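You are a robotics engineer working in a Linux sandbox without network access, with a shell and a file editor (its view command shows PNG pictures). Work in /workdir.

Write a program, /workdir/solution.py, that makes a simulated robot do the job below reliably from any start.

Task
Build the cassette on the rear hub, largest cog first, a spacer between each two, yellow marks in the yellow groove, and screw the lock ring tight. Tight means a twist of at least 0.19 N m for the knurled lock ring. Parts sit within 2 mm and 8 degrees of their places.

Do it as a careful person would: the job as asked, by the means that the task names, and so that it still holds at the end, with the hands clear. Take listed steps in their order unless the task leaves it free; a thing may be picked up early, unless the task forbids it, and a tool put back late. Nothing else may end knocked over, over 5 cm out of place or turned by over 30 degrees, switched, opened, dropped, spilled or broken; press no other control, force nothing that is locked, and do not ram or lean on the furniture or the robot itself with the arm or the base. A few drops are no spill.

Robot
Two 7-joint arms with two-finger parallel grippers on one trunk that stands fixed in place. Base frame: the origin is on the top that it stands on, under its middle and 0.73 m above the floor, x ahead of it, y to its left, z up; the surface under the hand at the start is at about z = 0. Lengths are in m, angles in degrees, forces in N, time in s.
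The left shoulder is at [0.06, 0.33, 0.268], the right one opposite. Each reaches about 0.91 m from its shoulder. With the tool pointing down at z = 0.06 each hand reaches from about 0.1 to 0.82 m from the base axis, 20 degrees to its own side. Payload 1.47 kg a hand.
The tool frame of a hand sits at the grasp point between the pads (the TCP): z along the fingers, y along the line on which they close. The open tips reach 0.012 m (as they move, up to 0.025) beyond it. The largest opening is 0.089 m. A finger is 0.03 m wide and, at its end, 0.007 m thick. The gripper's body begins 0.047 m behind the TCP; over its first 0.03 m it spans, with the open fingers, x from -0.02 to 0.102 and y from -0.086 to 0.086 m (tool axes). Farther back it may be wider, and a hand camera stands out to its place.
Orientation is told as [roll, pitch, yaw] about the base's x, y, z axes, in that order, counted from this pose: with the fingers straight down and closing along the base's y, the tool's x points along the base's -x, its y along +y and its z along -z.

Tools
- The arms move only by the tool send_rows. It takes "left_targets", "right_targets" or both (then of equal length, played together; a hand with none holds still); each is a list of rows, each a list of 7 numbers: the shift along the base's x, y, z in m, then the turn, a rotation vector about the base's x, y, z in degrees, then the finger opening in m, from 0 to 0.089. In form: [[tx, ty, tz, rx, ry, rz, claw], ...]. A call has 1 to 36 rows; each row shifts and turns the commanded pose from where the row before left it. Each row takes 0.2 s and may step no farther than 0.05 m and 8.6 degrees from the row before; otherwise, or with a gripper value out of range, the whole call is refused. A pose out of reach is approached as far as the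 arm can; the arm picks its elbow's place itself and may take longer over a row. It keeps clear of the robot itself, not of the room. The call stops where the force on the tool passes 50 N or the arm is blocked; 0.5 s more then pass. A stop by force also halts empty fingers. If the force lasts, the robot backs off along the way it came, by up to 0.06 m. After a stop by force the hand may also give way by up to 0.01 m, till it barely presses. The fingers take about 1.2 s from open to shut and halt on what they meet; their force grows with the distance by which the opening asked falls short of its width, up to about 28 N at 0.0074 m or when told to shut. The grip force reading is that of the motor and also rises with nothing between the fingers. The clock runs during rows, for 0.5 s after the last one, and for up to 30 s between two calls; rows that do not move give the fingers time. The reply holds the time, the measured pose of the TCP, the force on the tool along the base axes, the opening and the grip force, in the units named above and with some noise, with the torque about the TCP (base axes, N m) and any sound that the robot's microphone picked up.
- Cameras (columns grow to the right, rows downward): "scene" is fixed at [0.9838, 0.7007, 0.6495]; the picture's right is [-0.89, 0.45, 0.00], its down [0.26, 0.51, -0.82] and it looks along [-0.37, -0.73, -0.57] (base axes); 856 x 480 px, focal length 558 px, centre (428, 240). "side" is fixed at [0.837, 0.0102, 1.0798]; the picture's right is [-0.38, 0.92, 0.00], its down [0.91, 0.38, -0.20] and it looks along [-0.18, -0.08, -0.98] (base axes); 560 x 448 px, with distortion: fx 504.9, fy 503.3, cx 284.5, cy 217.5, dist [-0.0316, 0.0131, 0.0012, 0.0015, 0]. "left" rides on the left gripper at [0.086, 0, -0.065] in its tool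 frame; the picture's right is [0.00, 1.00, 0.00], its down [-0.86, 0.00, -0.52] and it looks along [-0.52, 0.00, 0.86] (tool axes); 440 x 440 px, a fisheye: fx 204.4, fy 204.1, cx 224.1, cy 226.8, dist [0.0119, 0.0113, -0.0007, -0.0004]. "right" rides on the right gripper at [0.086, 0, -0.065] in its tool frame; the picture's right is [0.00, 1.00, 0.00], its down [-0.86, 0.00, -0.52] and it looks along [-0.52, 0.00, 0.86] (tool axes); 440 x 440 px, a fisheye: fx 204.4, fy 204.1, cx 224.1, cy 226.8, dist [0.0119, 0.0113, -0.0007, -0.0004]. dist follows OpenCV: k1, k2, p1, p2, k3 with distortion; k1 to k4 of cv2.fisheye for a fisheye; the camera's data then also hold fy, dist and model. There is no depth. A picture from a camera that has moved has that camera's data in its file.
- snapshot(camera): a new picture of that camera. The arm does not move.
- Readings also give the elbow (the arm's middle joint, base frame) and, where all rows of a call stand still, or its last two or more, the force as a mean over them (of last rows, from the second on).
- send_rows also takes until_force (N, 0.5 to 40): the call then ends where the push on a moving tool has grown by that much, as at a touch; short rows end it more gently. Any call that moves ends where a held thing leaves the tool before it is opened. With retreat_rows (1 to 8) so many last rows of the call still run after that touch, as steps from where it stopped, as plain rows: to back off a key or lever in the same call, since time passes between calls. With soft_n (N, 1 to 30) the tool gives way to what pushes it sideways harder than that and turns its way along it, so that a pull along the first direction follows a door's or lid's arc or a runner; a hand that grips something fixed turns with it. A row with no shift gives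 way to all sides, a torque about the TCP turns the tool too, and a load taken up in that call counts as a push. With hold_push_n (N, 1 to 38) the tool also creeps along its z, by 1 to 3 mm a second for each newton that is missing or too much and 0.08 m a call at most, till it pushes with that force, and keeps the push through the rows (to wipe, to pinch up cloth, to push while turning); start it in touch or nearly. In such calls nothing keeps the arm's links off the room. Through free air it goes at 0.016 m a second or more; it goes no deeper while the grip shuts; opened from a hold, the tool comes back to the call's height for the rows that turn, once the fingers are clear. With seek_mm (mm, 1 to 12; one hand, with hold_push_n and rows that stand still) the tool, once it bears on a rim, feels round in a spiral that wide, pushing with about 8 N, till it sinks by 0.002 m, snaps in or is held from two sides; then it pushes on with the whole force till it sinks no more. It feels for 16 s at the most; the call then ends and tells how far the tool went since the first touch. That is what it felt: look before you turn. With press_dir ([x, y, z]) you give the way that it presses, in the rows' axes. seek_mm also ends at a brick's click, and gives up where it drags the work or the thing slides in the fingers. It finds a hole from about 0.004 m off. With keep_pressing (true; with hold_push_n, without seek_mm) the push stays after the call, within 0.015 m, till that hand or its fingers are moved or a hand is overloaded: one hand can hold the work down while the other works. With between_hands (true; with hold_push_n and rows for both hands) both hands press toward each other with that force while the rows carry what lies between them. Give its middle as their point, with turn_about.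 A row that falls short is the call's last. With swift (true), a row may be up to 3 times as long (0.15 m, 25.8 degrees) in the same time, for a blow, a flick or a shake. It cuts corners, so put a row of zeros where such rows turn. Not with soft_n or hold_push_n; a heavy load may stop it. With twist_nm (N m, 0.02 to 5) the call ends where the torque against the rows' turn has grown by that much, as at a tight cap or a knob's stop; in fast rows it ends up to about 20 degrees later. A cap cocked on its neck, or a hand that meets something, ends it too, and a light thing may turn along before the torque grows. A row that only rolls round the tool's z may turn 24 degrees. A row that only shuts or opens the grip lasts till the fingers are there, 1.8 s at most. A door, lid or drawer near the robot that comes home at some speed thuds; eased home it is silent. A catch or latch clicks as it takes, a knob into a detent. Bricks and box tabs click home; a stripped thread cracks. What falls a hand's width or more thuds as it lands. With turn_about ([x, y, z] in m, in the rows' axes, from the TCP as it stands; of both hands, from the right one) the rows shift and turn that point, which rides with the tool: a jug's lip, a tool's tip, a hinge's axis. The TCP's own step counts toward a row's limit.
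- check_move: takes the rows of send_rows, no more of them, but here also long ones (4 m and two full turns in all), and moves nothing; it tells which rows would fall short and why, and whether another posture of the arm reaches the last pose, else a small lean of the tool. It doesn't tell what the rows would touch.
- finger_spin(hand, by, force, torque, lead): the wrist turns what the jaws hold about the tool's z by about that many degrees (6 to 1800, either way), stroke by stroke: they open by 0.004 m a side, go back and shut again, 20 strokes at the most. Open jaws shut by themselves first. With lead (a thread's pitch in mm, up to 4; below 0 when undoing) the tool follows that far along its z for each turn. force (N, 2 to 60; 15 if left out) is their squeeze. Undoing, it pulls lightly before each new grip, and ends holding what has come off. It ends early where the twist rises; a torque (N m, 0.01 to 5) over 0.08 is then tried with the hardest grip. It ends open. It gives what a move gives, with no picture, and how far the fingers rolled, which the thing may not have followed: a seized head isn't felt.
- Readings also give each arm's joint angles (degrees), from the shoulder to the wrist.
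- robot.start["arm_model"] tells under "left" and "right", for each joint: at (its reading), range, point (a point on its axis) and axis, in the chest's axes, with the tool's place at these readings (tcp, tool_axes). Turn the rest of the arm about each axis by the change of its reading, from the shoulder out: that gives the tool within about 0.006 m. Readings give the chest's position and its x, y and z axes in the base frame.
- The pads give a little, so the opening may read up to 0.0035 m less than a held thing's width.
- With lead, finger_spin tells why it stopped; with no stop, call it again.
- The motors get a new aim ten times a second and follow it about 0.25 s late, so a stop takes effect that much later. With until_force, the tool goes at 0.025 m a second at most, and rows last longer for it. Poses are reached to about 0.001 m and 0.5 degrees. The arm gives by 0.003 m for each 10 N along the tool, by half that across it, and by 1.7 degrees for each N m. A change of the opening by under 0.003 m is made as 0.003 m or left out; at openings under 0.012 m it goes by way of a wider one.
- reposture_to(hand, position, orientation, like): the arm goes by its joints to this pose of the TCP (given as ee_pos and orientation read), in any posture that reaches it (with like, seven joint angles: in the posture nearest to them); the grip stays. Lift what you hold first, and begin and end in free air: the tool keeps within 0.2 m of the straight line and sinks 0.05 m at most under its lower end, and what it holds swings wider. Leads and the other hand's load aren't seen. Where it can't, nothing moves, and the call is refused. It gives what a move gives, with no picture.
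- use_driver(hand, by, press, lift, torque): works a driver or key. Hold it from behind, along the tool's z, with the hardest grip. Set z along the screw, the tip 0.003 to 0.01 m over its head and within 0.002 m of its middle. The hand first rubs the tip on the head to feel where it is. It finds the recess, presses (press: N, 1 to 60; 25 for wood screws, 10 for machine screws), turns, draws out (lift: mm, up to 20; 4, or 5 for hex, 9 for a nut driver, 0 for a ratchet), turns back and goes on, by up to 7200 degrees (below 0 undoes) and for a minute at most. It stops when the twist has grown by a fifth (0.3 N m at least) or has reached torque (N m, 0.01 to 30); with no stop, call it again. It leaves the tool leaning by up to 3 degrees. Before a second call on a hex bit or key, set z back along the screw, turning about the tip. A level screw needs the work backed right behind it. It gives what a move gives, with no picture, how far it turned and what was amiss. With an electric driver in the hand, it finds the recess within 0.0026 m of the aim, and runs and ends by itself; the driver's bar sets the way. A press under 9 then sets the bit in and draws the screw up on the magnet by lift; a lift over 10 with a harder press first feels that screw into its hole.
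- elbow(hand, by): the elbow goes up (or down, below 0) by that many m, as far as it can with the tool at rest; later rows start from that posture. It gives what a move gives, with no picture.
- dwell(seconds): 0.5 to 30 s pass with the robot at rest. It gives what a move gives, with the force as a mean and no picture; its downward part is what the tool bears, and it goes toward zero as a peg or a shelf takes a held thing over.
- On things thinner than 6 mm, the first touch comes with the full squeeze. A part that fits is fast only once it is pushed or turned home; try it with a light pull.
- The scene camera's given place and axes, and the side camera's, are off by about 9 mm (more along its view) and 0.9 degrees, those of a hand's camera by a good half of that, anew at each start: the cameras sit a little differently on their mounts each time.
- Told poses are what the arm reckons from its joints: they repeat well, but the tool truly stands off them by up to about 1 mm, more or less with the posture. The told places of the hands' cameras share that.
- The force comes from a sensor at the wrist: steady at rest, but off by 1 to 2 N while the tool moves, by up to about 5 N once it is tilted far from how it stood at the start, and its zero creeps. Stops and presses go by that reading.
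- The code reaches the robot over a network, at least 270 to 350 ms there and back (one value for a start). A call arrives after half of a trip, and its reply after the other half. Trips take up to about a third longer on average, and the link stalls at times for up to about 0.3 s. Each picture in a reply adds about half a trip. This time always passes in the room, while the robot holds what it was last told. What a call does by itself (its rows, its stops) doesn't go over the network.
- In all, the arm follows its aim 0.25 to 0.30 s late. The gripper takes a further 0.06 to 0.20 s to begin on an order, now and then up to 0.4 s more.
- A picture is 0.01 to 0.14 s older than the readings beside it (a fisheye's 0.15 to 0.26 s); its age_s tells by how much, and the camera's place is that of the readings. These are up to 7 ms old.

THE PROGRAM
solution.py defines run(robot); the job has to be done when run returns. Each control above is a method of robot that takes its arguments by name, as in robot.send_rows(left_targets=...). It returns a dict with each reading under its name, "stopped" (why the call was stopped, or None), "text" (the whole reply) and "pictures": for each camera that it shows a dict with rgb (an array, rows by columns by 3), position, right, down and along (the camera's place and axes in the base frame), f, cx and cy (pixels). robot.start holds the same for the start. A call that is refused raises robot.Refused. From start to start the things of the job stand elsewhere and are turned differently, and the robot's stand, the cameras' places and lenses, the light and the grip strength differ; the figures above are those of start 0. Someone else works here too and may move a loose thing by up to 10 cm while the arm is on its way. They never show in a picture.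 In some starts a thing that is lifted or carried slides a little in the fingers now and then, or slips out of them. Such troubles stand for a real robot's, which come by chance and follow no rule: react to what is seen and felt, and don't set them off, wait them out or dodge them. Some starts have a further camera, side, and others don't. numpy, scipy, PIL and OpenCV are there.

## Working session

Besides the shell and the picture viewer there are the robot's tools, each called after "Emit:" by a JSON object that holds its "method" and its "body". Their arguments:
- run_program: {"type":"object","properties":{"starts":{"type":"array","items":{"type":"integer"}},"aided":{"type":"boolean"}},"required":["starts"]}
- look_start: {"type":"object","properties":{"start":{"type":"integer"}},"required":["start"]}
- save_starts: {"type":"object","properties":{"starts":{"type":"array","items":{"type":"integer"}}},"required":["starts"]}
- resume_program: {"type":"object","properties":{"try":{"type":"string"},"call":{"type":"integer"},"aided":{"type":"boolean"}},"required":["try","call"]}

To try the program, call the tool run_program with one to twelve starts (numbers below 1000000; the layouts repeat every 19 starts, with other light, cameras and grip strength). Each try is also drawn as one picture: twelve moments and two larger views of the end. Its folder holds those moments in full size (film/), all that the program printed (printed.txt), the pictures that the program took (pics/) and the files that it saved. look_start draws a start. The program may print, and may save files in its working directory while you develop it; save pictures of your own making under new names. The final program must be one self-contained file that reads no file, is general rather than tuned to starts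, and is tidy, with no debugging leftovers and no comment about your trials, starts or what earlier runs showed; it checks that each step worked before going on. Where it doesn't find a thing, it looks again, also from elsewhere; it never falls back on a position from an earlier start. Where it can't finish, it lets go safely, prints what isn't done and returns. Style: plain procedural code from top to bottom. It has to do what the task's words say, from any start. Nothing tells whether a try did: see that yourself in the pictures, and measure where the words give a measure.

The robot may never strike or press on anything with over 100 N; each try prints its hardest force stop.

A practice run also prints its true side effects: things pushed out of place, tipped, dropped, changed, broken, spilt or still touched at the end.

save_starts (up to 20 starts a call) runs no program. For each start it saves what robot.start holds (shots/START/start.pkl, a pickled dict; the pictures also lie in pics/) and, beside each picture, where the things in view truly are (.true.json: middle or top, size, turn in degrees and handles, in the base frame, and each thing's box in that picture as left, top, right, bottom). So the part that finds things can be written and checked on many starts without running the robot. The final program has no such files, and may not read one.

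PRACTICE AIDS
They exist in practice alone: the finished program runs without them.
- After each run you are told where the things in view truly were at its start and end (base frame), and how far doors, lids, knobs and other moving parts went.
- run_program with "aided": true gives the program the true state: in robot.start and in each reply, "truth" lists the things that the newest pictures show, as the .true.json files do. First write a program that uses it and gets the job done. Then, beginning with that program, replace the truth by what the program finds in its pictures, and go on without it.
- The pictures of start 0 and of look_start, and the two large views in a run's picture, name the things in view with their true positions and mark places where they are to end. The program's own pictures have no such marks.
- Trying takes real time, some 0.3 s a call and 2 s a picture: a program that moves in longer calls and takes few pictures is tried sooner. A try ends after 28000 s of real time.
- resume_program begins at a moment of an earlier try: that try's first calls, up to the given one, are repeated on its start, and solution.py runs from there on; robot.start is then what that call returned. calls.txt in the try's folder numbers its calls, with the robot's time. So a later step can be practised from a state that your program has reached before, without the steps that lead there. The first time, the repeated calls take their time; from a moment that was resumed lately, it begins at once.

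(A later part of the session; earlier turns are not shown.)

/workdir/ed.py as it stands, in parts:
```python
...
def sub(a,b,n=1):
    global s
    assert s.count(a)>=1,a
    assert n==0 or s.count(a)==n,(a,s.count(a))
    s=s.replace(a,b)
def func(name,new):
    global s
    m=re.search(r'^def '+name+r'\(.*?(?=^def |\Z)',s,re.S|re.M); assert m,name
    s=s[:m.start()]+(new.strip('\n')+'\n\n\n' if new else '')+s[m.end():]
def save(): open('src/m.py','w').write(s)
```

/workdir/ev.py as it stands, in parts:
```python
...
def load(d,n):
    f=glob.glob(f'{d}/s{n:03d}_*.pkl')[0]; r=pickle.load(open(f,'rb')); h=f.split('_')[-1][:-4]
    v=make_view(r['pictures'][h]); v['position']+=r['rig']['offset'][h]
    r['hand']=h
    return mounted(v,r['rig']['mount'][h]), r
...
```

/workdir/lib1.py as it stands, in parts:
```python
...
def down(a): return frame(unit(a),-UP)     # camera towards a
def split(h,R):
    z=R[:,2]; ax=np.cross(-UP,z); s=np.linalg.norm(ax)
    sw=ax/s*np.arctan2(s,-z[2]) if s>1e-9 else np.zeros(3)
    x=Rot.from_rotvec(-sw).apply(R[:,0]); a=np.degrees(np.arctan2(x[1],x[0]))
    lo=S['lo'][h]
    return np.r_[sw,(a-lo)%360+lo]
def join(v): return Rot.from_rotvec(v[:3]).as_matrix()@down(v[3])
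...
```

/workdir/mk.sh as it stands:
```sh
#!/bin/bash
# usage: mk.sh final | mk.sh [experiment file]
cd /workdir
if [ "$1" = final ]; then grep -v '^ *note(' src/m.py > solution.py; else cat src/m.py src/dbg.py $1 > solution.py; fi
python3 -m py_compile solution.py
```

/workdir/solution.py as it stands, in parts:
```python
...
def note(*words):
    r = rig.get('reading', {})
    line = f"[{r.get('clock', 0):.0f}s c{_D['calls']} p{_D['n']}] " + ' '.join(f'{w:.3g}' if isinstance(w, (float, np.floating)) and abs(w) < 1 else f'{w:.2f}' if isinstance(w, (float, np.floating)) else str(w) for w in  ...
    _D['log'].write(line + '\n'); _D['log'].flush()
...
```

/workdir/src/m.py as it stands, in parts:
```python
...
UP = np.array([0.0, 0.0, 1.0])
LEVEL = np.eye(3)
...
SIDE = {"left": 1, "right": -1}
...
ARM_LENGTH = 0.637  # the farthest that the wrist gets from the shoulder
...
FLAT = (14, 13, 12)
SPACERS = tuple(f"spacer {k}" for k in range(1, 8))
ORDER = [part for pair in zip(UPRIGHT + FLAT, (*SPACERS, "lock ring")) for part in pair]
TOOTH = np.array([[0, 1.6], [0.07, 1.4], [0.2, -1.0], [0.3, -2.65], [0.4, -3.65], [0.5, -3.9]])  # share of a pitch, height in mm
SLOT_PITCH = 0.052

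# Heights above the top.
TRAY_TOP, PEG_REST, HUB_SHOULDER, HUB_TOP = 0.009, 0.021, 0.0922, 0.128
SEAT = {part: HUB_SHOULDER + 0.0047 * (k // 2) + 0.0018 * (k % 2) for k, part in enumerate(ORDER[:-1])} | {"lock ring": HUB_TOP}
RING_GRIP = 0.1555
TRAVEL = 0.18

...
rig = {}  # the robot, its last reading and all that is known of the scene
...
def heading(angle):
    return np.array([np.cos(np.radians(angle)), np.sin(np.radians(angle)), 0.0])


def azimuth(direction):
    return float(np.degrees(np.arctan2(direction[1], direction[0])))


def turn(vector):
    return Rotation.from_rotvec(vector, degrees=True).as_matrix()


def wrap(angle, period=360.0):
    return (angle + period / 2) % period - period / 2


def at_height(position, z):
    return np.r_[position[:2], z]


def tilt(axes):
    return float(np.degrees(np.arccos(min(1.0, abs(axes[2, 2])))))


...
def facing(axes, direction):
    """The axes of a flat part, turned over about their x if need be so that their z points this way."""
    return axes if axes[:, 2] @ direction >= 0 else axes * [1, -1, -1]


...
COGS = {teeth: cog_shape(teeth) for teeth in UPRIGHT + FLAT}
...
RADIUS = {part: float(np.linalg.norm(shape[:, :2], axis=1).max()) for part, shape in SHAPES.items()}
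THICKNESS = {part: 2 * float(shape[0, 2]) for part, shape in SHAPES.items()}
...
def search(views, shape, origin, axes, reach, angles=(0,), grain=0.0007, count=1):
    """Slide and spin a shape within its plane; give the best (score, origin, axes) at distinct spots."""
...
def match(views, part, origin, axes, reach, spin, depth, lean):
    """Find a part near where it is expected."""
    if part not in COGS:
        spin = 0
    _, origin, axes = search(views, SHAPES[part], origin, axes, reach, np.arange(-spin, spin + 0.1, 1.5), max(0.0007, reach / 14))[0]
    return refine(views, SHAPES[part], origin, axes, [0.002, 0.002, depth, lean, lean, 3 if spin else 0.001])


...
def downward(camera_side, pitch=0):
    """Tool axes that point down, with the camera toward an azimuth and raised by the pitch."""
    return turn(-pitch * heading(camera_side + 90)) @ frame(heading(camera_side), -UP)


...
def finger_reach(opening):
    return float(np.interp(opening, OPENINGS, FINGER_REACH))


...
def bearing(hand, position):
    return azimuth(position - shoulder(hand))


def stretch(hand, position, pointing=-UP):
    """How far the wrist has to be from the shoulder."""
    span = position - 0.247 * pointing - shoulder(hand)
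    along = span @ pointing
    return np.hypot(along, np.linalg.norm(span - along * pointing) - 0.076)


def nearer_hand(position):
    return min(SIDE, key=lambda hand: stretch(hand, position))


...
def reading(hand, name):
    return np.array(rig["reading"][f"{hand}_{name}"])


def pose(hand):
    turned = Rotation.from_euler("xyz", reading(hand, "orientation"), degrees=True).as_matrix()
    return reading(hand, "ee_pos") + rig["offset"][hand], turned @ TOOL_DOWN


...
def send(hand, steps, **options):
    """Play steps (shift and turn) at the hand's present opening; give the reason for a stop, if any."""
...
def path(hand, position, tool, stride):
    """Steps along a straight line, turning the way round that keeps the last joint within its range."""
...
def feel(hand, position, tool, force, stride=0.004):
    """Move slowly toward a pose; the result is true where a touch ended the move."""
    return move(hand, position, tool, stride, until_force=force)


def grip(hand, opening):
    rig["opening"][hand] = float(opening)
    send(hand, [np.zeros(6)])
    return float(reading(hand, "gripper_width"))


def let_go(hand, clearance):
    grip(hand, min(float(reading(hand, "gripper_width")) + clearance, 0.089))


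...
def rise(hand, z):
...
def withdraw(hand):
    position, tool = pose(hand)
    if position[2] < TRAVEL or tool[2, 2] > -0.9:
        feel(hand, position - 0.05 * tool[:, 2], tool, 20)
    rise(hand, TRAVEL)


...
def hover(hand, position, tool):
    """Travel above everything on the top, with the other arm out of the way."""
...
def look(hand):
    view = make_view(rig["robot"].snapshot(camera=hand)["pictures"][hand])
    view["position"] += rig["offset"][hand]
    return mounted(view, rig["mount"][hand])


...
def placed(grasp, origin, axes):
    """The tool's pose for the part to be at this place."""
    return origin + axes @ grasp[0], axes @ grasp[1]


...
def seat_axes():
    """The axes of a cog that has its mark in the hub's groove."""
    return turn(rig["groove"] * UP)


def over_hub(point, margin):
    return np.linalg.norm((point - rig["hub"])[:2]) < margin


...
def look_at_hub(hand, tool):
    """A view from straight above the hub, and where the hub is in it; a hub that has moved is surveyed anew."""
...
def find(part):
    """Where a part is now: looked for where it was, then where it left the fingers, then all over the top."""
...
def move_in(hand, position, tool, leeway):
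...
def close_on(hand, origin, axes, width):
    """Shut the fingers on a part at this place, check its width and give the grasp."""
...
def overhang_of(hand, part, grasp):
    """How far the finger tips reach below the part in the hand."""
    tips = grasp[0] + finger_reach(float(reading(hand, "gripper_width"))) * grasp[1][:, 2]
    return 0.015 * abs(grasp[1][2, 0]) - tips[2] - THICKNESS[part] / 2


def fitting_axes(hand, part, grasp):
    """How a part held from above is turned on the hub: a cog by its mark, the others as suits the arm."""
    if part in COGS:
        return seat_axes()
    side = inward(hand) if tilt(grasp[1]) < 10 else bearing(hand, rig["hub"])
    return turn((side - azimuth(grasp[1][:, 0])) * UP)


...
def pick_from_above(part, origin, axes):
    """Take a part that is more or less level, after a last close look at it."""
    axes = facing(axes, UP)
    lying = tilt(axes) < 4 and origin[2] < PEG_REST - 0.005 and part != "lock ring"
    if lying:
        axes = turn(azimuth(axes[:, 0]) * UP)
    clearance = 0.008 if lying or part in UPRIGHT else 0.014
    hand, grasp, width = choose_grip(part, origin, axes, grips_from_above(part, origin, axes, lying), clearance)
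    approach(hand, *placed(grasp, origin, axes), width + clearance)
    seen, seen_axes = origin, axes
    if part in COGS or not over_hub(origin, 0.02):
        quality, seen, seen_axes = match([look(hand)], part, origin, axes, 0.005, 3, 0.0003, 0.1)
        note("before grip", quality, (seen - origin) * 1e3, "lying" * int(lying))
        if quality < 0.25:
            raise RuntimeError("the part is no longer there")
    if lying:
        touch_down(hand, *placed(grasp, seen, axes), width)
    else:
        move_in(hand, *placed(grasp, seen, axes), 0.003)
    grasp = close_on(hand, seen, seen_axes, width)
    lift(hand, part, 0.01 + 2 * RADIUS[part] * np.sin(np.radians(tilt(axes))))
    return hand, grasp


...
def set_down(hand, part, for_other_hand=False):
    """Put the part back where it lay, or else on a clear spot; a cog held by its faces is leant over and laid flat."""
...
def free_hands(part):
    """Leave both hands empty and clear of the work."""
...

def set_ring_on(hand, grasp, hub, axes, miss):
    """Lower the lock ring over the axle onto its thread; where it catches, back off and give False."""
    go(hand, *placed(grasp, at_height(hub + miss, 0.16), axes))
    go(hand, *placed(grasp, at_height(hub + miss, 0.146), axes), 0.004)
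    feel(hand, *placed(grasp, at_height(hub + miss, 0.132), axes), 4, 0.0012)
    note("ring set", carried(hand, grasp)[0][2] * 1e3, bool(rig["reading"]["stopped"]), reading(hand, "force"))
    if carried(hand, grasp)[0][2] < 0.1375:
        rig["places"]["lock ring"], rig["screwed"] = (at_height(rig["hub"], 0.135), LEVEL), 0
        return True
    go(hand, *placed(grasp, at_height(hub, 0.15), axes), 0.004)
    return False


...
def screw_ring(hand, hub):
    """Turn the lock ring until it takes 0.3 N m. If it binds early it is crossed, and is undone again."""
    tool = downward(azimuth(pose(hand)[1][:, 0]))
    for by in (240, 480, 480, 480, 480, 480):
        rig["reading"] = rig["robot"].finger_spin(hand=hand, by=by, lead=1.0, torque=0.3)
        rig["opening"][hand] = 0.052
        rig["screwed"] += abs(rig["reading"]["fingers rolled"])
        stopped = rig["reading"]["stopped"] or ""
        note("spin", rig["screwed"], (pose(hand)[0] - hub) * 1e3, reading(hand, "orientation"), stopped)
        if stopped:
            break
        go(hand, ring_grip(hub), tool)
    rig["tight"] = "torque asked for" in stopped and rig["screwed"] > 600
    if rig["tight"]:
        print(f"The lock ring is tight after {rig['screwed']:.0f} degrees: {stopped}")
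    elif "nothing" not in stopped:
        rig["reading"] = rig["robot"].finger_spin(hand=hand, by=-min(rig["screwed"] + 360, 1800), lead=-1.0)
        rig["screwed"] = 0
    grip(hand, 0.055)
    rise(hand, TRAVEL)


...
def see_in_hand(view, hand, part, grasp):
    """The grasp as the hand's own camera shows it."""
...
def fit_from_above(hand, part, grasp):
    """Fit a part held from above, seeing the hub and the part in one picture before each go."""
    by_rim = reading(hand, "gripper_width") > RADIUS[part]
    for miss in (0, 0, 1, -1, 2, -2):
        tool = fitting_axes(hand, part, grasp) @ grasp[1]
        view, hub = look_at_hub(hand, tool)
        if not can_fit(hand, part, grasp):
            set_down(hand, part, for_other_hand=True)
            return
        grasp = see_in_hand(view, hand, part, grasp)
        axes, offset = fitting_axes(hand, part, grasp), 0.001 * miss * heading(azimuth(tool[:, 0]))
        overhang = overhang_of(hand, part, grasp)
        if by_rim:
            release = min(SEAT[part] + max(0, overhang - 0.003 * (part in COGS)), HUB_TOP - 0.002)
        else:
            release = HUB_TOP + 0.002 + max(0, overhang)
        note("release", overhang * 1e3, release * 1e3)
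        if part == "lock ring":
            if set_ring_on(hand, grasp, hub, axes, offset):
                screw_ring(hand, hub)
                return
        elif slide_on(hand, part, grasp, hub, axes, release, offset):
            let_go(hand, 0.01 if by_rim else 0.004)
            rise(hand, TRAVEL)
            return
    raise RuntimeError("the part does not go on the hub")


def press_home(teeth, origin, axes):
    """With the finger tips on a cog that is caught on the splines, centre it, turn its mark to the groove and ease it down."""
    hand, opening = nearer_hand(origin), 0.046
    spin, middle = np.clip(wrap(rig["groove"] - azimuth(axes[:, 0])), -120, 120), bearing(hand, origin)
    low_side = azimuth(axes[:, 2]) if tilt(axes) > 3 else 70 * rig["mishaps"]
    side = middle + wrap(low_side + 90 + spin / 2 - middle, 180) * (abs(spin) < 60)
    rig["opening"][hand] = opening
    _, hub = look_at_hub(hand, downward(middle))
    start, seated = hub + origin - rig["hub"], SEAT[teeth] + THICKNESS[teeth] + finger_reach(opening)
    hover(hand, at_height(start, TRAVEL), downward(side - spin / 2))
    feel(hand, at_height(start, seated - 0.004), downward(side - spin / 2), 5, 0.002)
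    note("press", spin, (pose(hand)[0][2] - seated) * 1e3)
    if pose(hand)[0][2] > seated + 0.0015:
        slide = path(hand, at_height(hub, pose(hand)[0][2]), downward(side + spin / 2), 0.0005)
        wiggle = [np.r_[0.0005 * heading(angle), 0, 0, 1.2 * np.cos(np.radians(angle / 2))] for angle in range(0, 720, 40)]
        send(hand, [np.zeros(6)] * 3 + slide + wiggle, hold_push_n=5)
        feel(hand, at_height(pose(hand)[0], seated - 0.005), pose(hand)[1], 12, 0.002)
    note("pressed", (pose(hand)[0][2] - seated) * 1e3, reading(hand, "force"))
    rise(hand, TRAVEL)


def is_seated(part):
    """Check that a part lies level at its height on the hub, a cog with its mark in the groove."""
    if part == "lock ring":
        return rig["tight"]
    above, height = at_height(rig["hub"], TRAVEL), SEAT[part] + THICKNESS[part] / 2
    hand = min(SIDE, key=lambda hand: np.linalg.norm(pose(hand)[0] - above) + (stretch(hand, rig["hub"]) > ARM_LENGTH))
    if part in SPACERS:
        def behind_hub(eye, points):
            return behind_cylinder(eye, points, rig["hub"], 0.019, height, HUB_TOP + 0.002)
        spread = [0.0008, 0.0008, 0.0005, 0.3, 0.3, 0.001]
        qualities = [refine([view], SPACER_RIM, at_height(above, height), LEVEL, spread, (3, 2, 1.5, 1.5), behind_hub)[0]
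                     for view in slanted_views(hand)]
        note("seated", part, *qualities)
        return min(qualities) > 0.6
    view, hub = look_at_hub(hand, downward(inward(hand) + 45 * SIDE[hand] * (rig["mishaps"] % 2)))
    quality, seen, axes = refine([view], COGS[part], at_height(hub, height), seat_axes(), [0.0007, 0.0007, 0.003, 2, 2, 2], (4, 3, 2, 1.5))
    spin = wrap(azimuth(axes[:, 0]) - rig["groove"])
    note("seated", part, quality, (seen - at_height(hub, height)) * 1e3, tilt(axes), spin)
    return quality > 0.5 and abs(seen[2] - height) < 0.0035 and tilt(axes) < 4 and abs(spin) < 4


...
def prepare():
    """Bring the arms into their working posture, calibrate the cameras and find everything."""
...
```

```bash
cd /workdir && cat e.py && cat ed.py && grep -n "12 \|ring\|spin\|in hand\|lower\|release" runs/029_start104/log.txt | tail -22 | cut -c1-220
```

```text
DROPS = 0.04
_slide_on, _dropped, _rnd = slide_on, set(), _rd.Random(int(_tm.time() * 1000) + 7)
def slide_on(hand, part, grasp, hub, axes, release, miss):
    if part in SPACERS and part not in _dropped and _rnd.random() < 0.3:
        _dropped.add(part)
        off = _rnd.uniform(0.002, 0.007) * heading(_rnd.uniform(-90, 90))
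        position, tool = placed(grasp, at_height(hub + off, _rnd.uniform(0.14, 0.155)), axes)
        go(hand, position, tool); grip(hand, 0.05); go(hand, at_height(position, 0.19), tool); grip(hand, 0)
        note("INJECT at hub", off * 1e3)
        rig["let go at"] = position
        raise RuntimeError("dropped at hub")
    return _slide_on(hand, part, grasp, hub, axes, release, miss)
import re
s=open('src/m.py').read()
def sub(a,b,n=1):
    global s
    assert s.count(a)>=1,a
    assert n==0 or s.count(a)==n,(a,s.count(a))
    s=s.replace(a,b)
def func(name,new):
    global s
    m=re.search(r'^def '+name+r'\(.*?(?=^def |\Z)',s,re.S|re.M); assert m,name
    s=s[:m.start()]+(new.strip('\n')+'\n\n\n' if new else '')+s[m.end():]
def save(): open('src/m.py','w').write(s)
217:[1052s c478 p89] lower 120.80 126.82 True [-0.1 -0.1  0.5]
219:[1056s c482 p90] in hand 0.839 [0.58 0.49 0.01] [ 0.34 -0.76 -0.  ]
220:[1056s c482 p90] release 4.30 121.80
221:[1069s c485 p90] lower 120.80 121.72 True [-0.1 -0.1  0.5]
232:[1111s c508 p96] in hand 0.853 [-0.33  1.26 -0.87] [ 1.62 -0.32  0.92]
233:[1111s c508 p96] release 4.88 122.28
234:[1124s c511 p96] lower 121.28 122.15 False [1.3 0.4 2.4]
242:[1154s c526 p100] closed left 0.0412 [-0.3  0.4  0.4]
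246:[1163s c531 p101] in hand 0.776 [-0.52  0.78  0.09] [-0.46 -0.06 -0.  ]
247:[1163s c531 p101] release 3.01 125.21
248:[1174s c534 p101] lower 124.21 125.14 False [-0.2  0.5  0.1]
250:[1191s c546 p105] find 12 0.698 [ 1.46 -1.11 -1.18] 0.713
259:[1216s c556 p107] in hand 0.575 [-0.53 -0.11  0.03] [ 1.55 -0.23 -0.12]
260:[1216s c556 p107] release 3.24 125.34
261:[1226s c559 p107] lower 124.34 126.01 False [-0.3  0.5  2.2]
263:[1233s c563 p108] seated 12 0.768 [1.62 0.41 1.61] 0.741 0.278
264:[1244s c569 p110] find lock ring 0.8 [-0.04  0.78  0.12] 0.318
273:[1267s c579 p112] in hand 0.668 [-0.1   0.87 -0.06] [-0.33 -0.56 -0.  ]
274:[1267s c579 p112] release -0.249 126.00
275:[1274s c582 p112] ring set 134.98 True [0.4 0.  0.4]
276:[1293s c583 p112] spin 240.00 [  0.88   0.02 154.8 ] [ 0.1  0.4 29.6] 
277:[1336s c585 p112] spin 655.00 [  0.68   0.92 155.5 ] [-0.4 -0.7 68.2] the twist at the wrist rose to the torque asked for
```

```bash
cd /workdir && grep -h -B1 -A3 "press " runs/02[3-9]_*/log.txt | cut -c1-150 | grep "press" | head -60; grep -h "tight after" runs/02[3-9]_*/printed.txt | sed 's/.*after \([0-9]*\).*/\1/' | sort -n | tr '\n' ' '; grep -h "ring set" runs/02[3-9]_*/log.txt | cut -d']' -f2- | sort | awk '{print $3}' | tr '\n' ' '
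```

```text
[640s c299 p63] press 0 [-1.18 -0.17 -0.12]
[640s c299 p63] pressed -0.125 [-0.6  0.2  0.6]
[363s c153 p35] press -1.65 [ 1.13 -6.46 29.46]
[372s c155 p35] pressed 29.66 [ 0.6 -0.1  0.4]
[412s c170 p40] press 3.06 [ 0.55 -0.24 29.76]
[418s c172 p40] pressed -0.84 [-2.8  3.5 11.9]
[805s c347 p76] press 0 [ 0.23 -0.51 -0.43]
[805s c347 p76] pressed -0.425 [ 0.3 -0.9  3.1]
[385s c183 p43] press 0 [-0.18  0.09 -0.12]
[385s c183 p43] pressed -0.125 [-0.2  0.5  0.6]
[538s c253 p54] press 0 [ 0.55  1.14 17.88]
[546s c255 p54] pressed -3.53 [-3.5  0.7  9.4]
[266s c130 p28] press 0 [ 1.32 -0.34 17.17]
[273s c132 p28] pressed 16.58 [-1.1 -1.2  2.8]
[262s c129 p28] press 0 [ 0.16  0.97 -3.63]
[262s c129 p28] pressed -3.63 [-0.8  1.3  3.3]
[1268s c560 p105] press 0 [ 0.65 -0.29 -0.43]
[1268s c560 p105] pressed -0.425 [ 0.  -0.1  0.9]
[676s c312 p58] press 0 [ 0.61  1.66 11.58]
[684s c314 p58] pressed -2.82 [3.7 6.  5.5]
[267s c130 p28] press 0 [-1.08 -0.48 -2.93]
[267s c130 p28] pressed -2.93 [-0.9 -2.9  1.9]
[442s c204 p43] press 0 [ 0.62 -0.36  3.38]
[450s c206 p43] pressed 0.875 [-8.5  2.2 16.6]
[588s c274 p50] press 0 [0.49 2.29 1.68]
[596s c276 p50] pressed -3.42 [1.7 6.2 8. ]
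[2086s c855 p154] press 2.91 [ 2.28  0.38 18.16]
[2095s c857 p154] pressed 18.06 [-0.3 -0.6 -0.1]
[2142s c876 p159] press -0.679 [ 0.68  0.61 17.76]
[2150s c878 p159] pressed 17.76 [-0.6 -1.   2.1]
[2201s c897 p164] press -0.736 [ 0.09  1.08 18.06]
[2209s c899 p164] pressed 18.96 [ 0.  -0.6  1.3]
[2257s c918 p169] press -1.50 [ 0.13  1.   17.96]
[2265s c920 p169] pressed 18.16 [-0.2 -0.6  0. ]
[2316s c939 p174] press -1.94 [ 1.46  0.91 18.16]
[2323s c941 p174] pressed 18.76 [-0.5  0.8  2. ]
[2368s c960 p179] press -1.96 [ 1.12  1.43 18.16]
[2376s c962 p179] pressed 18.26 [ 0.5 -0.4  0.5]
[2421s c981 p184] press -1.52 [ 0.35  1.04 18.06]
[2429s c983 p184] pressed 18.16 [ 0.3 -0.4  1.4]
[2475s c1002 p189] press -0.792 [ 0.78  0.77 18.16]
[2483s c1004 p189] pressed 18.06 [0.1 0.4 1.1]
[2529s c1023 p194] press -0.919 [ 0.98  0.31 17.96]
[2537s c1025 p194] pressed 17.96 [ 0.1 -0.4  1.8]
[2584s c1044 p199] press -0.474 [ 0.43  0.66 17.86]
[2592s c1046 p199] pressed 18.86 [ 0.9 -0.9  1. ]
[2641s c1066 p204] press -0.828 [ 1.29  1.58 17.96]
[2649s c1068 p204] pressed 17.96 [ 0.6 -0.7  0.3]
[981s c432 p85] press -0.86 -0.84
[981s c432 p85] pressed -0.84 [-0.1 -0.2  0.3]
[844s c370 p70] press 1.19 1.16
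[844s c370 p70] pressed 1.16 [ 0.1 -0.4  1.3]
642 655 1053 1055 1062 1063 1071 1071 1071 1072 1072 1072 1072 1072 1073 1078 1080 1083 1086 1089 1201 134.79 134.82 134.98 135.06 135.07 135.11 135.11 135.16 135.18 135.19 135.31 135.37 135.42 135.49 135.52 135.56 135.66 135.67 135.72 135.80 135.88 136.10 136.28 136.57 136.87 137.76 
```

```bash
cd /workdir && python3 - <<'E'
import glob,re,collections,numpy as np
for f in sorted(glob.glob('runs/02[5-9]_*/log.txt')):
    out=[];cur=None;seen=set()
    for l in open(f):
        m=re.search(r'find (1[234]) ([\d.e-]+) \[([^\]]*)\]',l)
        if m and m.group(1) not in seen:
            cur=m.group(1);seen.add(cur);out.append(f" | {cur} q{float(m.group(2)):.2f} dz{float(m.group(3).split()[2]):+.1f} ")
        elif 'find ' in l: cur=None
        m=re.search(r'lower ([\d.]+) ([\d.]+)',l)
        if m and cur: out.append('o' if float(m.group(2))-float(m.group(1))<2.5 else 'X')
    if out: print(f[5:-8],''.join(out))
E
```

```text
025_start45  | 14 q0.74 dz+0.8 Xoo | 13 q0.72 dz+0.5 oo | 12 q0.75 dz+0.1 o
025_start50  | 14 q0.75 dz-0.2 Xoo | 13 q0.68 dz+0.5 oo | 12 q0.69 dz-0.1 o
025_start60  | 14 q0.66 dz+0.3 oo | 13 q0.67 dz-0.6 Xoo | 12 q0.64 dz-0.3 oo
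026_start30  | 14 q0.75 dz+0.1 XXXoo | 13 q0.75 dz+0.8 oo | 12 q0.77 dz-0.2 oo
026_start54  | 14 q0.76 dz-0.1 XXoo | 13 q0.81 dz+0.1  | 12 q0.74 dz+0.6 o
026_start55  | 14 q0.67 dz+0.9 Xoo | 13 q0.65 dz+2.0 XXXoo | 12 q0.69 dz+0.7 o
026_start56  | 14 q0.57 dz+0.0 oo | 13 q0.54 dz+0.1 oo | 12 q0.57 dz+0.9 o
026_start61  | 14 q0.75 dz-0.2 Xoo | 13 q0.81 dz+0.6 oo | 12 q0.76 dz+0.4 o
027_start33  | 14 q0.71 dz+0.3 oo | 13 q0.74 dz-0.3 oo | 12 q0.72 dz-0.4 o
027_start47  | 14 q0.74 dz+0.7 oo | 13 q0.75 dz-0.1 Xo | 12 q0.77 dz+1.0 o
027_start52  | 14 q0.73 dz+0.2 oo | 13 q0.75 dz+0.6 o | 12 q0.73 dz+0.6 o
027_start55  | 14 q0.62 dz+0.4 oo | 13 q0.68 dz+0.9 oo | 12 q0.61 dz+0.8 o
027_start58  | 14 q0.67 dz+0.7 oXoo | 13 q0.76 dz-0.7 Xo | 12 q0.74 dz+0.4 o
027_start59  | 14 q0.76 dz+0.7 Xoo | 13 q0.72 dz+0.2 o | 12 q0.73 dz+0.6 o
029_start104  | 14 q0.69 dz+0.2 oo | 13 q0.67 dz-1.5 o | 12 q0.70 dz-1.2 o
029_start105  | 14 q0.70 dz+0.5 Xoo | 13 q0.69 dz+0.8 Xoo | 12 q0.70 dz+0.4 oo
029_start106  | 14 q0.72 dz+1.1 oo | 13 q0.71 dz-0.2 o | 12 q0.67 dz+0.7 o
029_start111  | 14 q0.72 dz+0.8 Xo | 13 q0.76 dz+1.0 Xo | 12 q0.73 dz+1.6 o
```

```bash
cd /workdir && python3 - <<'E'
import pickle,glob,re,numpy as np
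s=pickle.load(open('runs/029_start106/start.pkl','rb'))
t=s['truth']
print(type(t))
for x in (t if isinstance(t,list) else t.items()): print(str(x)[:260])
dz=[]
for f in sorted(glob.glob('runs/02[5-9]_*/log.txt')):
    seen=set()
    for l in open(f):
        m=re.search(r'find (spacer \d) ([\d.e-]+) \[([^\]]*)\] ([\d.]+)',l)
        if m and m.group(1) not in seen:
            seen.add(m.group(1)); dz.append((float(m.group(3).split()[2]),float(m.group(4))))
dz=np.array(dz);print(len(dz),dz.mean(0),dz.std(0),dz.min(0),dz.max(0))
E
grep -h "moved in" runs/02[5-9]_*/log.txt | awk '$NF=="True"{print $(NF-1)}' | sort -n | tr '\n' ' '
```

```text
<class 'list'>
{'name': 'rear hub', 'centre': [0.564, -0.012, 0.068], 'size': [0.13, 0.13, 0.136], 'yaw': 101.0, 'tilt': 0, 'foot_top_z': [0.0, 0.136]}
{'name': 'twenty eight tooth cog', 'centre': [0.477, -0.294, 0.067], 'size': [0.117, 0.115, 0.002], 'yaw': -90.0, 'tilt': 90, 'foot_top_z': [0.009, 0.124]}
{'name': 'twenty four tooth cog', 'centre': [0.529, -0.294, 0.059], 'size': [0.101, 0.099, 0.002], 'yaw': -90.0, 'tilt': 90, 'foot_top_z': [-0.005, 0.123]}
{'name': 'twenty one tooth cog', 'centre': [0.685, -0.295, 0.053], 'size': [0.089, 0.087, 0.002], 'yaw': -90.0, 'tilt': 90, 'foot_top_z': [0.009, 0.097]}
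{'name': 'eighteen tooth cog', 'centre': [0.581, -0.294, 0.047], 'size': [0.077, 0.076, 0.002], 'yaw': -90.0, 'tilt': 90, 'foot_top_z': [-0.002, 0.095]}
{'name': 'sixteen tooth cog', 'centre': [0.633, -0.294, 0.043], 'size': [0.069, 0.068, 0.002], 'yaw': -90.0, 'tilt': 90, 'foot_top_z': [0.009, 0.077]}
{'name': 'fourteen tooth cog', 'centre': [0.489, -0.164, 0.022], 'size': [0.061, 0.06, 0.002], 'yaw': 125.0, 'tilt': 0, 'foot_top_z': [0.021, 0.023]}
{'name': 'thirteen tooth cog', 'centre': [0.673, -0.165, 0.022], 'size': [0.057, 0.056, 0.002], 'yaw': 40.0, 'tilt': 0, 'foot_top_z': [0.021, 0.023]}
{'name': 'twelve tooth cog', 'centre': [0.581, -0.164, 0.022], 'size': [0.053, 0.052, 0.002], 'yaw': 160.0, 'tilt': 0, 'foot_top_z': [0.021, 0.023]}
{'name': 'cassette spacer', 'centre': [0.646, 0.134, 0.023], 'size': [0.042, 0.041, 0.003], 'yaw': 83.0, 'tilt': 0, 'foot_top_z': [0.021, 0.024]}
{'name': 'cassette spacer', 'centre': [0.655, 0.214, 0.023], 'size': [0.042, 0.041, 0.003], 'yaw': 83.0, 'tilt': 0, 'foot_top_z': [0.021, 0.024]}
{'name': 'cassette spacer', 'centre': [0.665, 0.293, 0.023], 'size': [0.042, 0.041, 0.003], 'yaw': 83.0, 'tilt': 0, 'foot_top_z': [0.021, 0.024]}
{'name': 'cassette spacer', 'centre': [0.567, 0.144, 0.023], 'size': [0.042, 0.041, 0.003], 'yaw': 83.0, 'tilt': 0, 'foot_top_z': [0.021, 0.024]}
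{'name': 'cassette spacer', 'centre': [0.576, 0.223, 0.023], 'size': [0.042, 0.041, 0.003], 'yaw': 83.0, 'tilt': 0, 'foot_top_z': [0.021, 0.024]}
{'name': 'cassette spacer', 'centre': [0.585, 0.303, 0.023], 'size': [0.042, 0.041, 0.003], 'yaw': 83.0, 'tilt': 0, 'foot_top_z': [0.021, 0.024]}
{'name': 'cassette spacer', 'centre': [0.487, 0.153, 0.023], 'size': [0.042, 0.041, 0.003], 'yaw': 83.0, 'tilt': 0, 'foot_top_z': [0.021, 0.024]}
150 [-0.07326667  0.46689267] [0.51902536 0.28492403] [-2.05    0.0265] [1.   1.62]
```

```bash
cd /workdir && cp src/m.py old/m_before_fix2.py && python3 - <<'E'
from ed import *
import ed
sub("0.009, 0.021, 0.0922, 0.128","0.009, 0.0212, 0.0922, 0.128")
# --- picking from above
sub('''    axes = facing(axes, UP)
    lying = tilt(axes) < 4 and origin[2] < PEG_REST - 0.005 and part != "lock ring"
    if lying:
        axes = turn(azimuth(axes[:, 0]) * UP)
''','''    axes, peg_height = facing(axes, UP), PEG_REST + THICKNESS[part] / 2
    lying = tilt(axes) < 4 and origin[2] < PEG_REST - 0.005 and part != "lock ring"
    on_peg = tilt(axes) < 2.5 and abs(origin[2] - peg_height) < 0.0022
    if lying or on_peg:
        origin, axes = at_height(origin, peg_height if on_peg else origin[2]), turn(azimuth(axes[:, 0]) * UP)
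''')
sub('''    else:
        move_in(hand, *placed(grasp, seen, axes), 0.003)
    grasp = close_on(hand, seen, seen_axes, width)''','''    else:
        move_in(hand, *placed(grasp, seen, axes), 0.003 if on_peg or part == "lock ring" else 0.006)
    grasp = close_on(hand, seen, seen_axes, width)''')
# --- pressing home
func('press_home','')
sub('''def set_ring_on(''','''def press_home(teeth, origin, axes):
    """With the finger tips on a cog that may be caught on the splines, centre it, turn its mark to the groove and ease it down."""
    hand, middle = nearer_hand(origin), bearing(nearer_hand(origin), origin)
    rig["opening"][hand] = 0.046
    view, hub = look_at_hub(hand, downward(middle))
    origin = hub + origin - rig["hub"]
    quality, *place = match([view], teeth, origin, axes, 0.004, 12, 0.001, 1)
    note("to press", quality, (place[0] - hub) * 1e3, (place[0] - origin) * 1e3)
    if quality > 0.5:
        origin, axes = place
    spin = np.clip(wrap(rig["groove"] - azimuth(axes[:, 0])), -120, 120)
    low_side = azimuth(axes[:, 2]) if tilt(axes) > 3 else middle - 90 + 70 * rig["mishaps"]
    side = middle + wrap(low_side + 90 + spin / 2 - middle, 180) * (abs(spin) < 60)
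    seated = SEAT[teeth] + THICKNESS[teeth] + finger_reach(rig["opening"][hand])
    hover(hand, at_height(origin, TRAVEL), downward(side - spin / 2))
    feel(hand, at_height(origin, seated - 0.004), downward(side - spin / 2), 5, 0.002)
    note("press", spin, (pose(hand)[0][2] - seated) * 1e3)
    if pose(hand)[0][2] > seated + 0.0015 or teeth == LAST_COG:
        slide = path(hand, at_height(hub, pose(hand)[0][2]), downward(side + spin / 2), 0.0005)
        spiral = [np.sin(np.pi * k / 24) * np.r_[0.0009 * heading(45 * k), 0, 0, 2.5 * np.sin(np.pi * k / 6)] for k in range(25)]
        send(hand, [np.zeros(6)] * 3 + slide + list(np.diff(spiral, axis=0)), hold_push_n=5)
        note("wiggled", (pose(hand)[0][2] - seated) * 1e3, reading(hand, "force"))
        feel(hand, at_height(pose(hand)[0], seated - 0.005), pose(hand)[1], 12, 0.002)
    note("pressed", (pose(hand)[0][2] - seated) * 1e3, reading(hand, "force"))
    rise(hand, TRAVEL)


def set_ring_on(''')
sub('''SPACERS = tuple(''','''LAST_COG = FLAT[-1]
SPACERS = tuple(''')
sub('''            let_go(hand, 0.01 if by_rim else 0.004)
            rise(hand, TRAVEL)
            return
''','''            let_go(hand, 0.01 if by_rim else 0.004)
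            rise(hand, TRAVEL)
            if part == LAST_COG:  # the splines reach only just into this one, so its height does not tell whether it is on them
                press_home(part, *rig["places"][part])
            return
''')
sub('''    return quality > 0.5 and abs(seen[2] - height) < 0.0035 and tilt(axes) < 4 and abs(spin) < 4''',
'''    centred = np.linalg.norm((seen - hub)[:2]) < 0.0009 and abs(spin) < 3
    return quality > 0.5 and centred and abs(seen[2] - height) < 0.0035 and tilt(axes) < 4''')
# --- the ring
sub('''    """Turn the lock ring until it takes 0.3 N m. If it binds early it is crossed, and is undone again."""''',
'''    """Turn the lock ring until it takes 0.3 N m. If it binds early, it is crossed or the last cog stands proud: take it off again."""''')
sub('''rig["screwed"] > 600
    if rig["tight"]:
        print(f"The lock ring is tight after {rig['screwed']:.0f} degrees: {stopped}")
    elif "nothing" not in stopped:
        rig["reading"] = rig["robot"].finger_spin(hand=hand, by=-min(rig["screwed"] + 360, 1800), lead=-1.0)
        rig["screwed"] = 0
    grip(hand, 0.055)
    rise(hand, TRAVEL)
''','''rig["screwed"] > RING_TURN - 180
    binds = not rig["tight"] and "nothing" not in stopped
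    if rig["tight"]:
        print(f"The lock ring is tight after {rig['screwed']:.0f} degrees: {stopped}")
    if binds:
        rig["reading"] = rig["robot"].finger_spin(hand=hand, by=-min(rig["screwed"] + 360, 1800), lead=-1.0)
        note("undone", rig["reading"]["fingers rolled"], rig["reading"]["stopped"], (pose(hand)[0] - hub) * 1e3)
        rig["screwed"] = 0
    grip(hand, 0.055)
    rise(hand, TRAVEL)
    if binds:
        hand, _ = pick_from_above("lock ring", *find("lock ring"))
        set_down(hand, "lock ring")
        press_home(LAST_COG, at_height(rig["hub"], HUB_TOP), seat_axes())
''')
sub('''RING_GRIP = 0.1555
''','''RING_GRIP = 0.1555
''')
sub('''SLOT_PITCH = 0.052
''','''SLOT_PITCH = 0.052
RING_TURN = 1080  # from the start of the lock ring's thread to its seat
''')
save()
E
cat > e_lean.py <<'E'
def experiment(robot):
    rig.update(robot=robot, reading=robot.start, opening=dict.fromkeys(SIDE, 0.089), offset=dict.fromkeys(SIDE, np.zeros(3)),
               mount=dict.fromkeys(SIDE, np.zeros(6)), grasp={}, places={}, homes={}, fixtures=[], fitted=[], screwed=0, tight=False)
    prepare()
    rnd = _rd.Random(int(_tm.time() * 1000))
    pegs = np.array([rig["homes"][p] for p in SPACERS + ("lock ring",)])
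    steps = ((pegs[:7, :2] @ [1, 1j])[:, None] - pegs[:7, :2] @ [1, 1j]).ravel()
    ax = turn(np.degrees(np.angle((steps[np.abs(steps) < 0.09] ** 4).sum())) / 4 * UP)
    loc = pegs[:7] @ ax; lo, hi = loc.min(0), loc.max(0)
    def spot(part):
        kind = rnd.choice(["tray", "tray", "tray", "plate", "peg"])
        out = RADIUS[part] * rnd.uniform(0.15, 0.75)
        if kind == "tray":
            if rnd.random() < 0.7: p = ax @ [rnd.uniform(lo[0], hi[0]), lo[1] - 0.04 - out, 0]
            else: p = ax @ [rnd.uniform(lo[0], hi[0] - 0.08), hi[1] + 0.04 + out, 0]
        elif kind == "plate":
            a = turn((rig["groove"] + 90 * rnd.randrange(4)) * UP)
            p = rig["hub"] + a @ [0.065 + out, rnd.uniform(-0.05, 0.05), 0]
            if p[0] < rig["hub"][0] - 0.03: return spot(part)
        else:
            p = at_height(rig["homes"][part] + rnd.uniform(0.012, 0.035) * heading(rnd.uniform(0, 360)), 0)
        return kind, at_height(p, 0.045)
    for trial in range(9):
        part = rnd.choice(PARTS)
        rig.update({"tried": [], "mishaps": 0, "let go at": None})
        hand, grasp = pick_from_above(part, *find(part))
        kind, p = spot(part)
        if stretch(hand, at_height(p, 0.1)) > ARM_LENGTH: set_down(hand, part); continue
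        side = azimuth(p - rig["hub"]) if over_hub(p, 0.2) else bearing(hand, p)
        if abs(wrap(side - bearing(hand, p))) > 140: side += 60
        position, tool = placed(grasp, p, turn((side - azimuth(grasp[1][:, 0])) * UP))
        hover(hand, at_height(position, 0.2), tool); feel(hand, position, tool, 5, 0.01)
        let_go(hand, 0.012); withdraw(hand)
        rig["places"][part], rig["let go at"], rig["mishaps"], rig["tried"] = (p, LEVEL), p, 1, []
        note("TRIAL", trial, part, kind, p)
        for attempt in range(7):
            try:
                free_hands(part)
                origin, axes = find(part)
                note("FOUND", origin * 1e3, tilt(axes))
                hand, grasp = (pick_by_faces if part in COGS and tilt(axes) > 36 else pick_from_above)(part, origin, axes)
                if tilt(grasp[1]) < 60:
                    hover(hand, at_height(pose(hand)[0], 0.2), fitting_axes(hand, part, grasp) @ grasp[1])
                    grasp = see_in_hand(look(hand), hand, part, grasp)
                    note("GOT", attempt, "overhang", overhang_of(hand, part, grasp) * 1e3, "tilt", tilt(grasp[1]))
                set_down(hand, part)
                if tilt(grasp[1]) < 60: break
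            except (RuntimeError, robot.Refused) as mishap:
                note("MISHAP", part, mishap); rig["mishaps"] += 1
        else:
            note("GAVE UP"); free_hands(part); PARTS.remove(part)
    free_hands(part)
PARTS = list(SPACERS) + ["lock ring"]
E
./mk.sh e_lean.py && python3 names.py solution.py | head
```

```text
undefined set()
unused {'experiment'}
unused local genexpr .0
unused local genexpr .0
unused local genexpr .0
unused local genexpr shift
unused local genexpr .0
unused local search plane
unused local fit_edges hidden
unused local scene x
```

Emit:
{"method": "run_program", "body": {"starts": [106,104,3,7], "aided": true}}

```text
start 106: the program ran to its end; ended at 105 s after 56 calls; force stops 0; side effects: none; picture: runs/030_start106/film.png
truly, at the start (base frame, m): rear hub middle [0.564, -0.012, 0.068], turned 101.0 degrees; twenty eight tooth cog middle [0.477, -0.294, 0.067], turned -90.0 degrees; twenty four tooth cog middle [0.529, -0.294, 0.059], turned -90.0 degrees; twenty one tooth cog middle [0.685, -0.295, 0.053], turned -90.0 degrees; eighteen tooth cog middle [0.581, -0.294, 0.047], turned -90.0 degrees; sixteen tooth cog middle [0.633, -0.294, 0.043], turned -90.0 degrees; fourteen tooth cog middle [0.489, -0.164, 0.022], turned 125.0 degrees; thirteen tooth cog middle [0.673, -0.165, 0.022], turned 40.0 degrees; twelve tooth cog middle [0.581, -0.164, 0.022], turned 160.0 degrees; cassette spacer middle [0.646, 0.134, 0.023], turned 83.0 degrees; cassette spacer middle [0.655, 0.214, 0.023], turned 83.0 degrees; cassette spacer middle [0.665, 0.293, 0.023], turned 83.0 degrees; cassette spacer middle [0.567, 0.144, 0.023], turned 83.0 degrees; cassette spacer middle [0.576, 0.223, 0.023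], turned 83.0 degrees; cassette spacer middle [0.585, 0.303, 0.023], turned 83.0 degrees; cassette spacer middle [0.487, 0.153, 0.023], turned 83.0 degrees
truly, at the end (base frame, m): rear hub middle [0.564, -0.012, 0.068], turned 101.0 degrees; twenty eight tooth cog middle [0.477, -0.294, 0.067], turned -90.0 degrees; twenty four tooth cog middle [0.529, -0.294, 0.059], turned -90.0 degrees; twenty one tooth cog middle [0.685, -0.295, 0.053], turned -90.0 degrees; eighteen tooth cog middle [0.581, -0.294, 0.047], turned -90.0 degrees; sixteen tooth cog middle [0.633, -0.294, 0.043], turned -90.0 degrees; fourteen tooth cog middle [0.489, -0.164, 0.022], turned 125.0 degrees; thirteen tooth cog middle [0.673, -0.165, 0.022], turned 40.0 degrees; twelve tooth cog middle [0.581, -0.164, 0.022], turned 160.0 degrees; cassette spacer middle [0.646, 0.134, 0.023], turned 83.0 degrees; cassette spacer middle [0.655, 0.214, 0.023], turned 83.0 degrees; cassette spacer middle [0.665, 0.293, 0.023], turned 83.0 degrees; cassette spacer middle [0.567, 0.144, 0.023], turned 83.0 degrees; cassette spacer middle [0.576, 0.223, 0.023], turned 83.0 degrees; cassette spacer middle [0.585, 0.303, 0.023], turned 83.0 degrees; cassette spacer middle [0.487, 0.153, 0.023], turned 83.0 degrees
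, in run
    (globals().get('experiment') or _run)(_Spy(robot))
    ~~~~~~~~~~~~~~~~~~~~~~~~~~~~~~~~~~~~~^^^^^^^^^^^^^
  File "solution.py", line 1493, in experiment
    hover(hand, at_height(position, 0.2), tool); feel(hand, position, tool, 5, 0.01)
                                                 ~~~~^^^^^^^^^^^^^^^^^^^^^^^^^^^^^^^
  File "solution.py", line 532, in feel
    return move(hand, position, tool, stride, until_force=force)
  File "solution.py", line 512, in move
    raise RuntimeError(f"the part slipped out of the {hand} hand")
RuntimeError: the part slipped out of the left hand

start 104: the program ran to its end; ended at 1392 s after 600 calls; force stops 0; side effects: none; picture: runs/030_start104/film.png
truly, at the start (base frame, m): rear hub middle [0.598, 0.083, 0.068], turned 64.0 degrees; twenty eight tooth cog middle [0.489, -0.219, 0.067], turned -94.0 degrees; twenty four tooth cog middle [0.541, -0.223, 0.059], turned -94.0 degrees; twenty one tooth cog middle [0.697, -0.234, 0.053], turned -94.0 degrees; eighteen tooth cog middle [0.593, -0.226, 0.047], turned -94.0 degrees; sixteen tooth cog middle [0.645, -0.23, 0.043], turned -94.0 degrees; fourteen tooth cog middle [0.51, -0.09, 0.022], turned 121.0 degrees; thirteen tooth cog middle [0.694, -0.103, 0.022], turned 36.0 degrees; twelve tooth cog middle [0.602, -0.097, 0.022], turned 156.0 degrees; cassette spacer middle [0.68, 0.22, 0.023], turned 90.0 degrees; cassette spacer middle [0.68, 0.3, 0.023], turned 90.0 degrees; cassette spacer middle [0.68, 0.38, 0.023], turned 90.0 degrees; cassette spacer middle [0.6, 0.22, 0.023], turned 90.0 degrees; cassette spacer middle [0.6, 0.3, 0.023], turned 90.0 degrees; cassette spacer middle [0.6, 0.38, 0.023], turned 90.0 degrees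; cassette spacer middle [0.52, 0.22, 0.023], turned 90.0 degrees
truly, at the end (base frame, m): rear hub middle [0.598, 0.082, 0.068], turned 64.0 degrees; twenty eight tooth cog middle [0.489, -0.219, 0.067], turned -94.0 degrees; twenty four tooth cog middle [0.541, -0.223, 0.059], turned -94.0 degrees; twenty one tooth cog middle [0.697, -0.234, 0.053], turned -94.0 degrees; eighteen tooth cog middle [0.593, -0.226, 0.047], turned -94.0 degrees; sixteen tooth cog middle [0.645, -0.23, 0.043], turned -94.0 degrees; fourteen tooth cog middle [0.51, -0.09, 0.022], turned 121.0 degrees; thirteen tooth cog middle [0.694, -0.103, 0.022], turned 36.0 degrees; twelve tooth cog middle [0.602, -0.097, 0.022], turned 156.0 degrees; cassette spacer middle [0.679, 0.215, 0.023], turned 89.0 degrees; cassette spacer middle [0.683, 0.293, 0.023], turned 88.0 degrees; cassette spacer middle [0.648, 0.166, 0.007], turned -161.0 degrees; cassette spacer middle [0.6, 0.219, 0.023], turned 65.0 degrees; cassette spacer middle [0.603, 0.296, 0.023], turned 88.0 degrees; cassette spacer middle [0.607, 0.375, 0.023], turned -154.0 degrees; cassette spacer middle [0.524, 0.22, 0.023], turned -172.0 degrees

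start 3: the program ran to its end; ended at 1165 s after 460 calls; force stops 0; side effects: none; picture: runs/030_start3/film.png
truly, at the start (base frame, m): rear hub middle [0.569, 0.019, 0.068], turned 97.0 degrees; twenty eight tooth cog middle [0.474, -0.279, 0.067], turned -90.0 degrees; twenty four tooth cog middle [0.526, -0.279, 0.059], turned -90.0 degrees; twenty one tooth cog middle [0.682, -0.28, 0.053], turned -90.0 degrees; eighteen tooth cog middle [0.578, -0.28, 0.047], turned -90.0 degrees; sixteen tooth cog middle [0.63, -0.28, 0.043], turned -90.0 degrees; fourteen tooth cog middle [0.487, -0.149, 0.022], turned 125.0 degrees; thirteen tooth cog middle [0.671, -0.15, 0.022], turned 40.0 degrees; twelve tooth cog middle [0.579, -0.15, 0.022], turned 160.0 degrees; cassette spacer middle [0.659, 0.163, 0.023], turned 84.0 degrees; cassette spacer middle [0.667, 0.242, 0.023], turned 84.0 degrees; cassette spacer middle [0.674, 0.322, 0.023], turned 84.0 degrees; cassette spacer middle [0.579, 0.17, 0.023], turned 84.0 degrees; cassette spacer middle [0.587, 0.25, 0.023], turned 84.0 degrees; cassette spacer middle [0.595, 0.33, 0.023], turned 84.0 degrees; cassette spacer middle [0.499, 0.178, 0.023], turned 84.0 degrees
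truly, at the end (base frame, m): rear hub middle [0.569, 0.019, 0.068], turned 97.0 degrees; twenty eight tooth cog middle [0.474, -0.279, 0.068], turned -90.0 degrees; twenty four tooth cog middle [0.526, -0.279, 0.06], turned -90.0 degrees; twenty one tooth cog middle [0.682, -0.28, 0.053], turned -90.0 degrees; eighteen tooth cog middle [0.578, -0.28, 0.047], turned -90.0 degrees; sixteen tooth cog middle [0.63, -0.28, 0.043], turned -90.0 degrees; fourteen tooth cog middle [0.487, -0.149, 0.022], turned 125.0 degrees; thirteen tooth cog middle [0.671, -0.15, 0.022], turned 40.0 degrees; twelve tooth cog middle [0.579, -0.15, 0.022], turned 160.0 degrees; cassette spacer middle [0.66, 0.162, 0.023], turned -97.0 degrees; cassette spacer middle [0.667, 0.242, 0.023], turned 80.0 degrees; cassette spacer middle [0.674, 0.323, 0.023], turned 119.0 degrees; cassette spacer middle [1.342, -2.804, -0.709], turned 107.0 degrees; cassette spacer middle [0.586, 0.25, 0.023], turned 84.0 degrees; cassette spacer middle [0.561, -0.416, 0.002], turned -102.0 degrees; cassette spacer middle [0.499, 0.178, 0.023], turned 84.0 degrees
Traceback (most recent call last):
  File "solution.py", line 1457, in run
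    (globals().get('experiment') or _run)(_Spy(robot))
    ~~~~~~~~~~~~~~~~~~~~~~~~~~~~~~~~~~~~~^^^^^^^^^^^^^
  File "solution.py", line 1500, in experiment
    origin, axes = find(part)
                   ~~~~^^^^^^
  File "solution.py", line 825, in find
    raise LookupError(f"the {name_of(part)} is nowhere to be seen")
LookupError: the spacer 2 is nowhere to be seen

start 7: the program ran to its end; ended at 2496 s after 1013 calls; force stops 0; side effects: none; picture: runs/030_start7/film.png
truly, at the start (base frame, m): rear hub middle [0.424, -0.015, 0.068], turned 82.0 degrees; twenty eight tooth cog middle [0.385, -0.3, 0.067], turned -93.0 degrees; twenty four tooth cog middle [0.437, -0.303, 0.059], turned -93.0 degrees; twenty one tooth cog middle [0.592, -0.31, 0.053], turned -93.0 degrees; eighteen tooth cog middle [0.488, -0.305, 0.047], turned -93.0 degrees; sixteen tooth cog middle [0.54, -0.308, 0.043], turned -93.0 degrees; fourteen tooth cog middle [0.403, -0.171, 0.022], turned 122.0 degrees; thirteen tooth cog middle [0.587, -0.18, 0.022], turned 37.0 degrees; twelve tooth cog middle [0.495, -0.175, 0.022], turned 157.0 degrees; cassette spacer middle [0.551, 0.122, 0.023], turned 87.0 degrees; cassette spacer middle [0.556, 0.202, 0.023], turned 87.0 degrees; cassette spacer middle [0.561, 0.282, 0.023], turned 87.0 degrees; cassette spacer middle [0.472, 0.127, 0.023], turned 87.0 degrees; cassette spacer middle [0.476, 0.207, 0.023], turned 87.0 degrees; cassette spacer middle [0.481, 0.287, 0.023], turned 87.0 degrees; cassette spacer middle [0.392, 0.132, 0.023], turned 87.0 degrees
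truly, at the end (base frame, m): rear hub middle [0.424, -0.015, 0.068], turned 82.0 degrees; twenty eight tooth cog middle [0.385, -0.3, 0.067], turned -93.0 degrees; twenty four tooth cog middle [0.437, -0.303, 0.059], turned -93.0 degrees; twenty one tooth cog middle [0.592, -0.31, 0.053], turned -93.0 degrees; eighteen tooth cog middle [0.488, -0.305, 0.047], turned -93.0 degrees; sixteen tooth cog middle [0.54, -0.308, 0.043], turned -93.0 degrees; fourteen tooth cog middle [0.403, -0.171, 0.022], turned 122.0 degrees; thirteen tooth cog middle [0.587, -0.18, 0.022], turned 37.0 degrees; twelve tooth cog middle [0.495, -0.175, 0.022], turned 157.0 degrees; cassette spacer middle [0.433, 0.07, 0.013], turned 179.0 degrees; cassette spacer middle [0.418, 0.08, 0.007], turned -169.0 degrees; cassette spacer middle [0.436, 0.069, 0.008], turned 174.0 degrees; cassette spacer middle [0.401, 0.074, 0.008], turned -175.0 degrees; cassette spacer middle [0.482, 0.213, 0.019], turned 95.0 degrees; cassette spacer middle [0.467, 0.075, 0.006], turned 163.0 degrees; cassette spacer middle [0.481, 0.067, 0.007], turned 162.0 degrees
Traceback (most recent call last):
  File "solution.py", line 1457, in run
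    (globals().get('experiment') or _run)(_Spy(robot))
    ~~~~~~~~~~~~~~~~~~~~~~~~~~~~~~~~~~~~~^^^^^^^^^^^^^
  File "solution.py", line 1500, in experiment
    origin, axes = find(part)
                   ~~~~^^^^^^
  File "solution.py", line 825, in find
    raise LookupError(f"the {name_of(part)} is nowhere to be seen")
LookupError: the spacer 1 is nowhere to be seen
```

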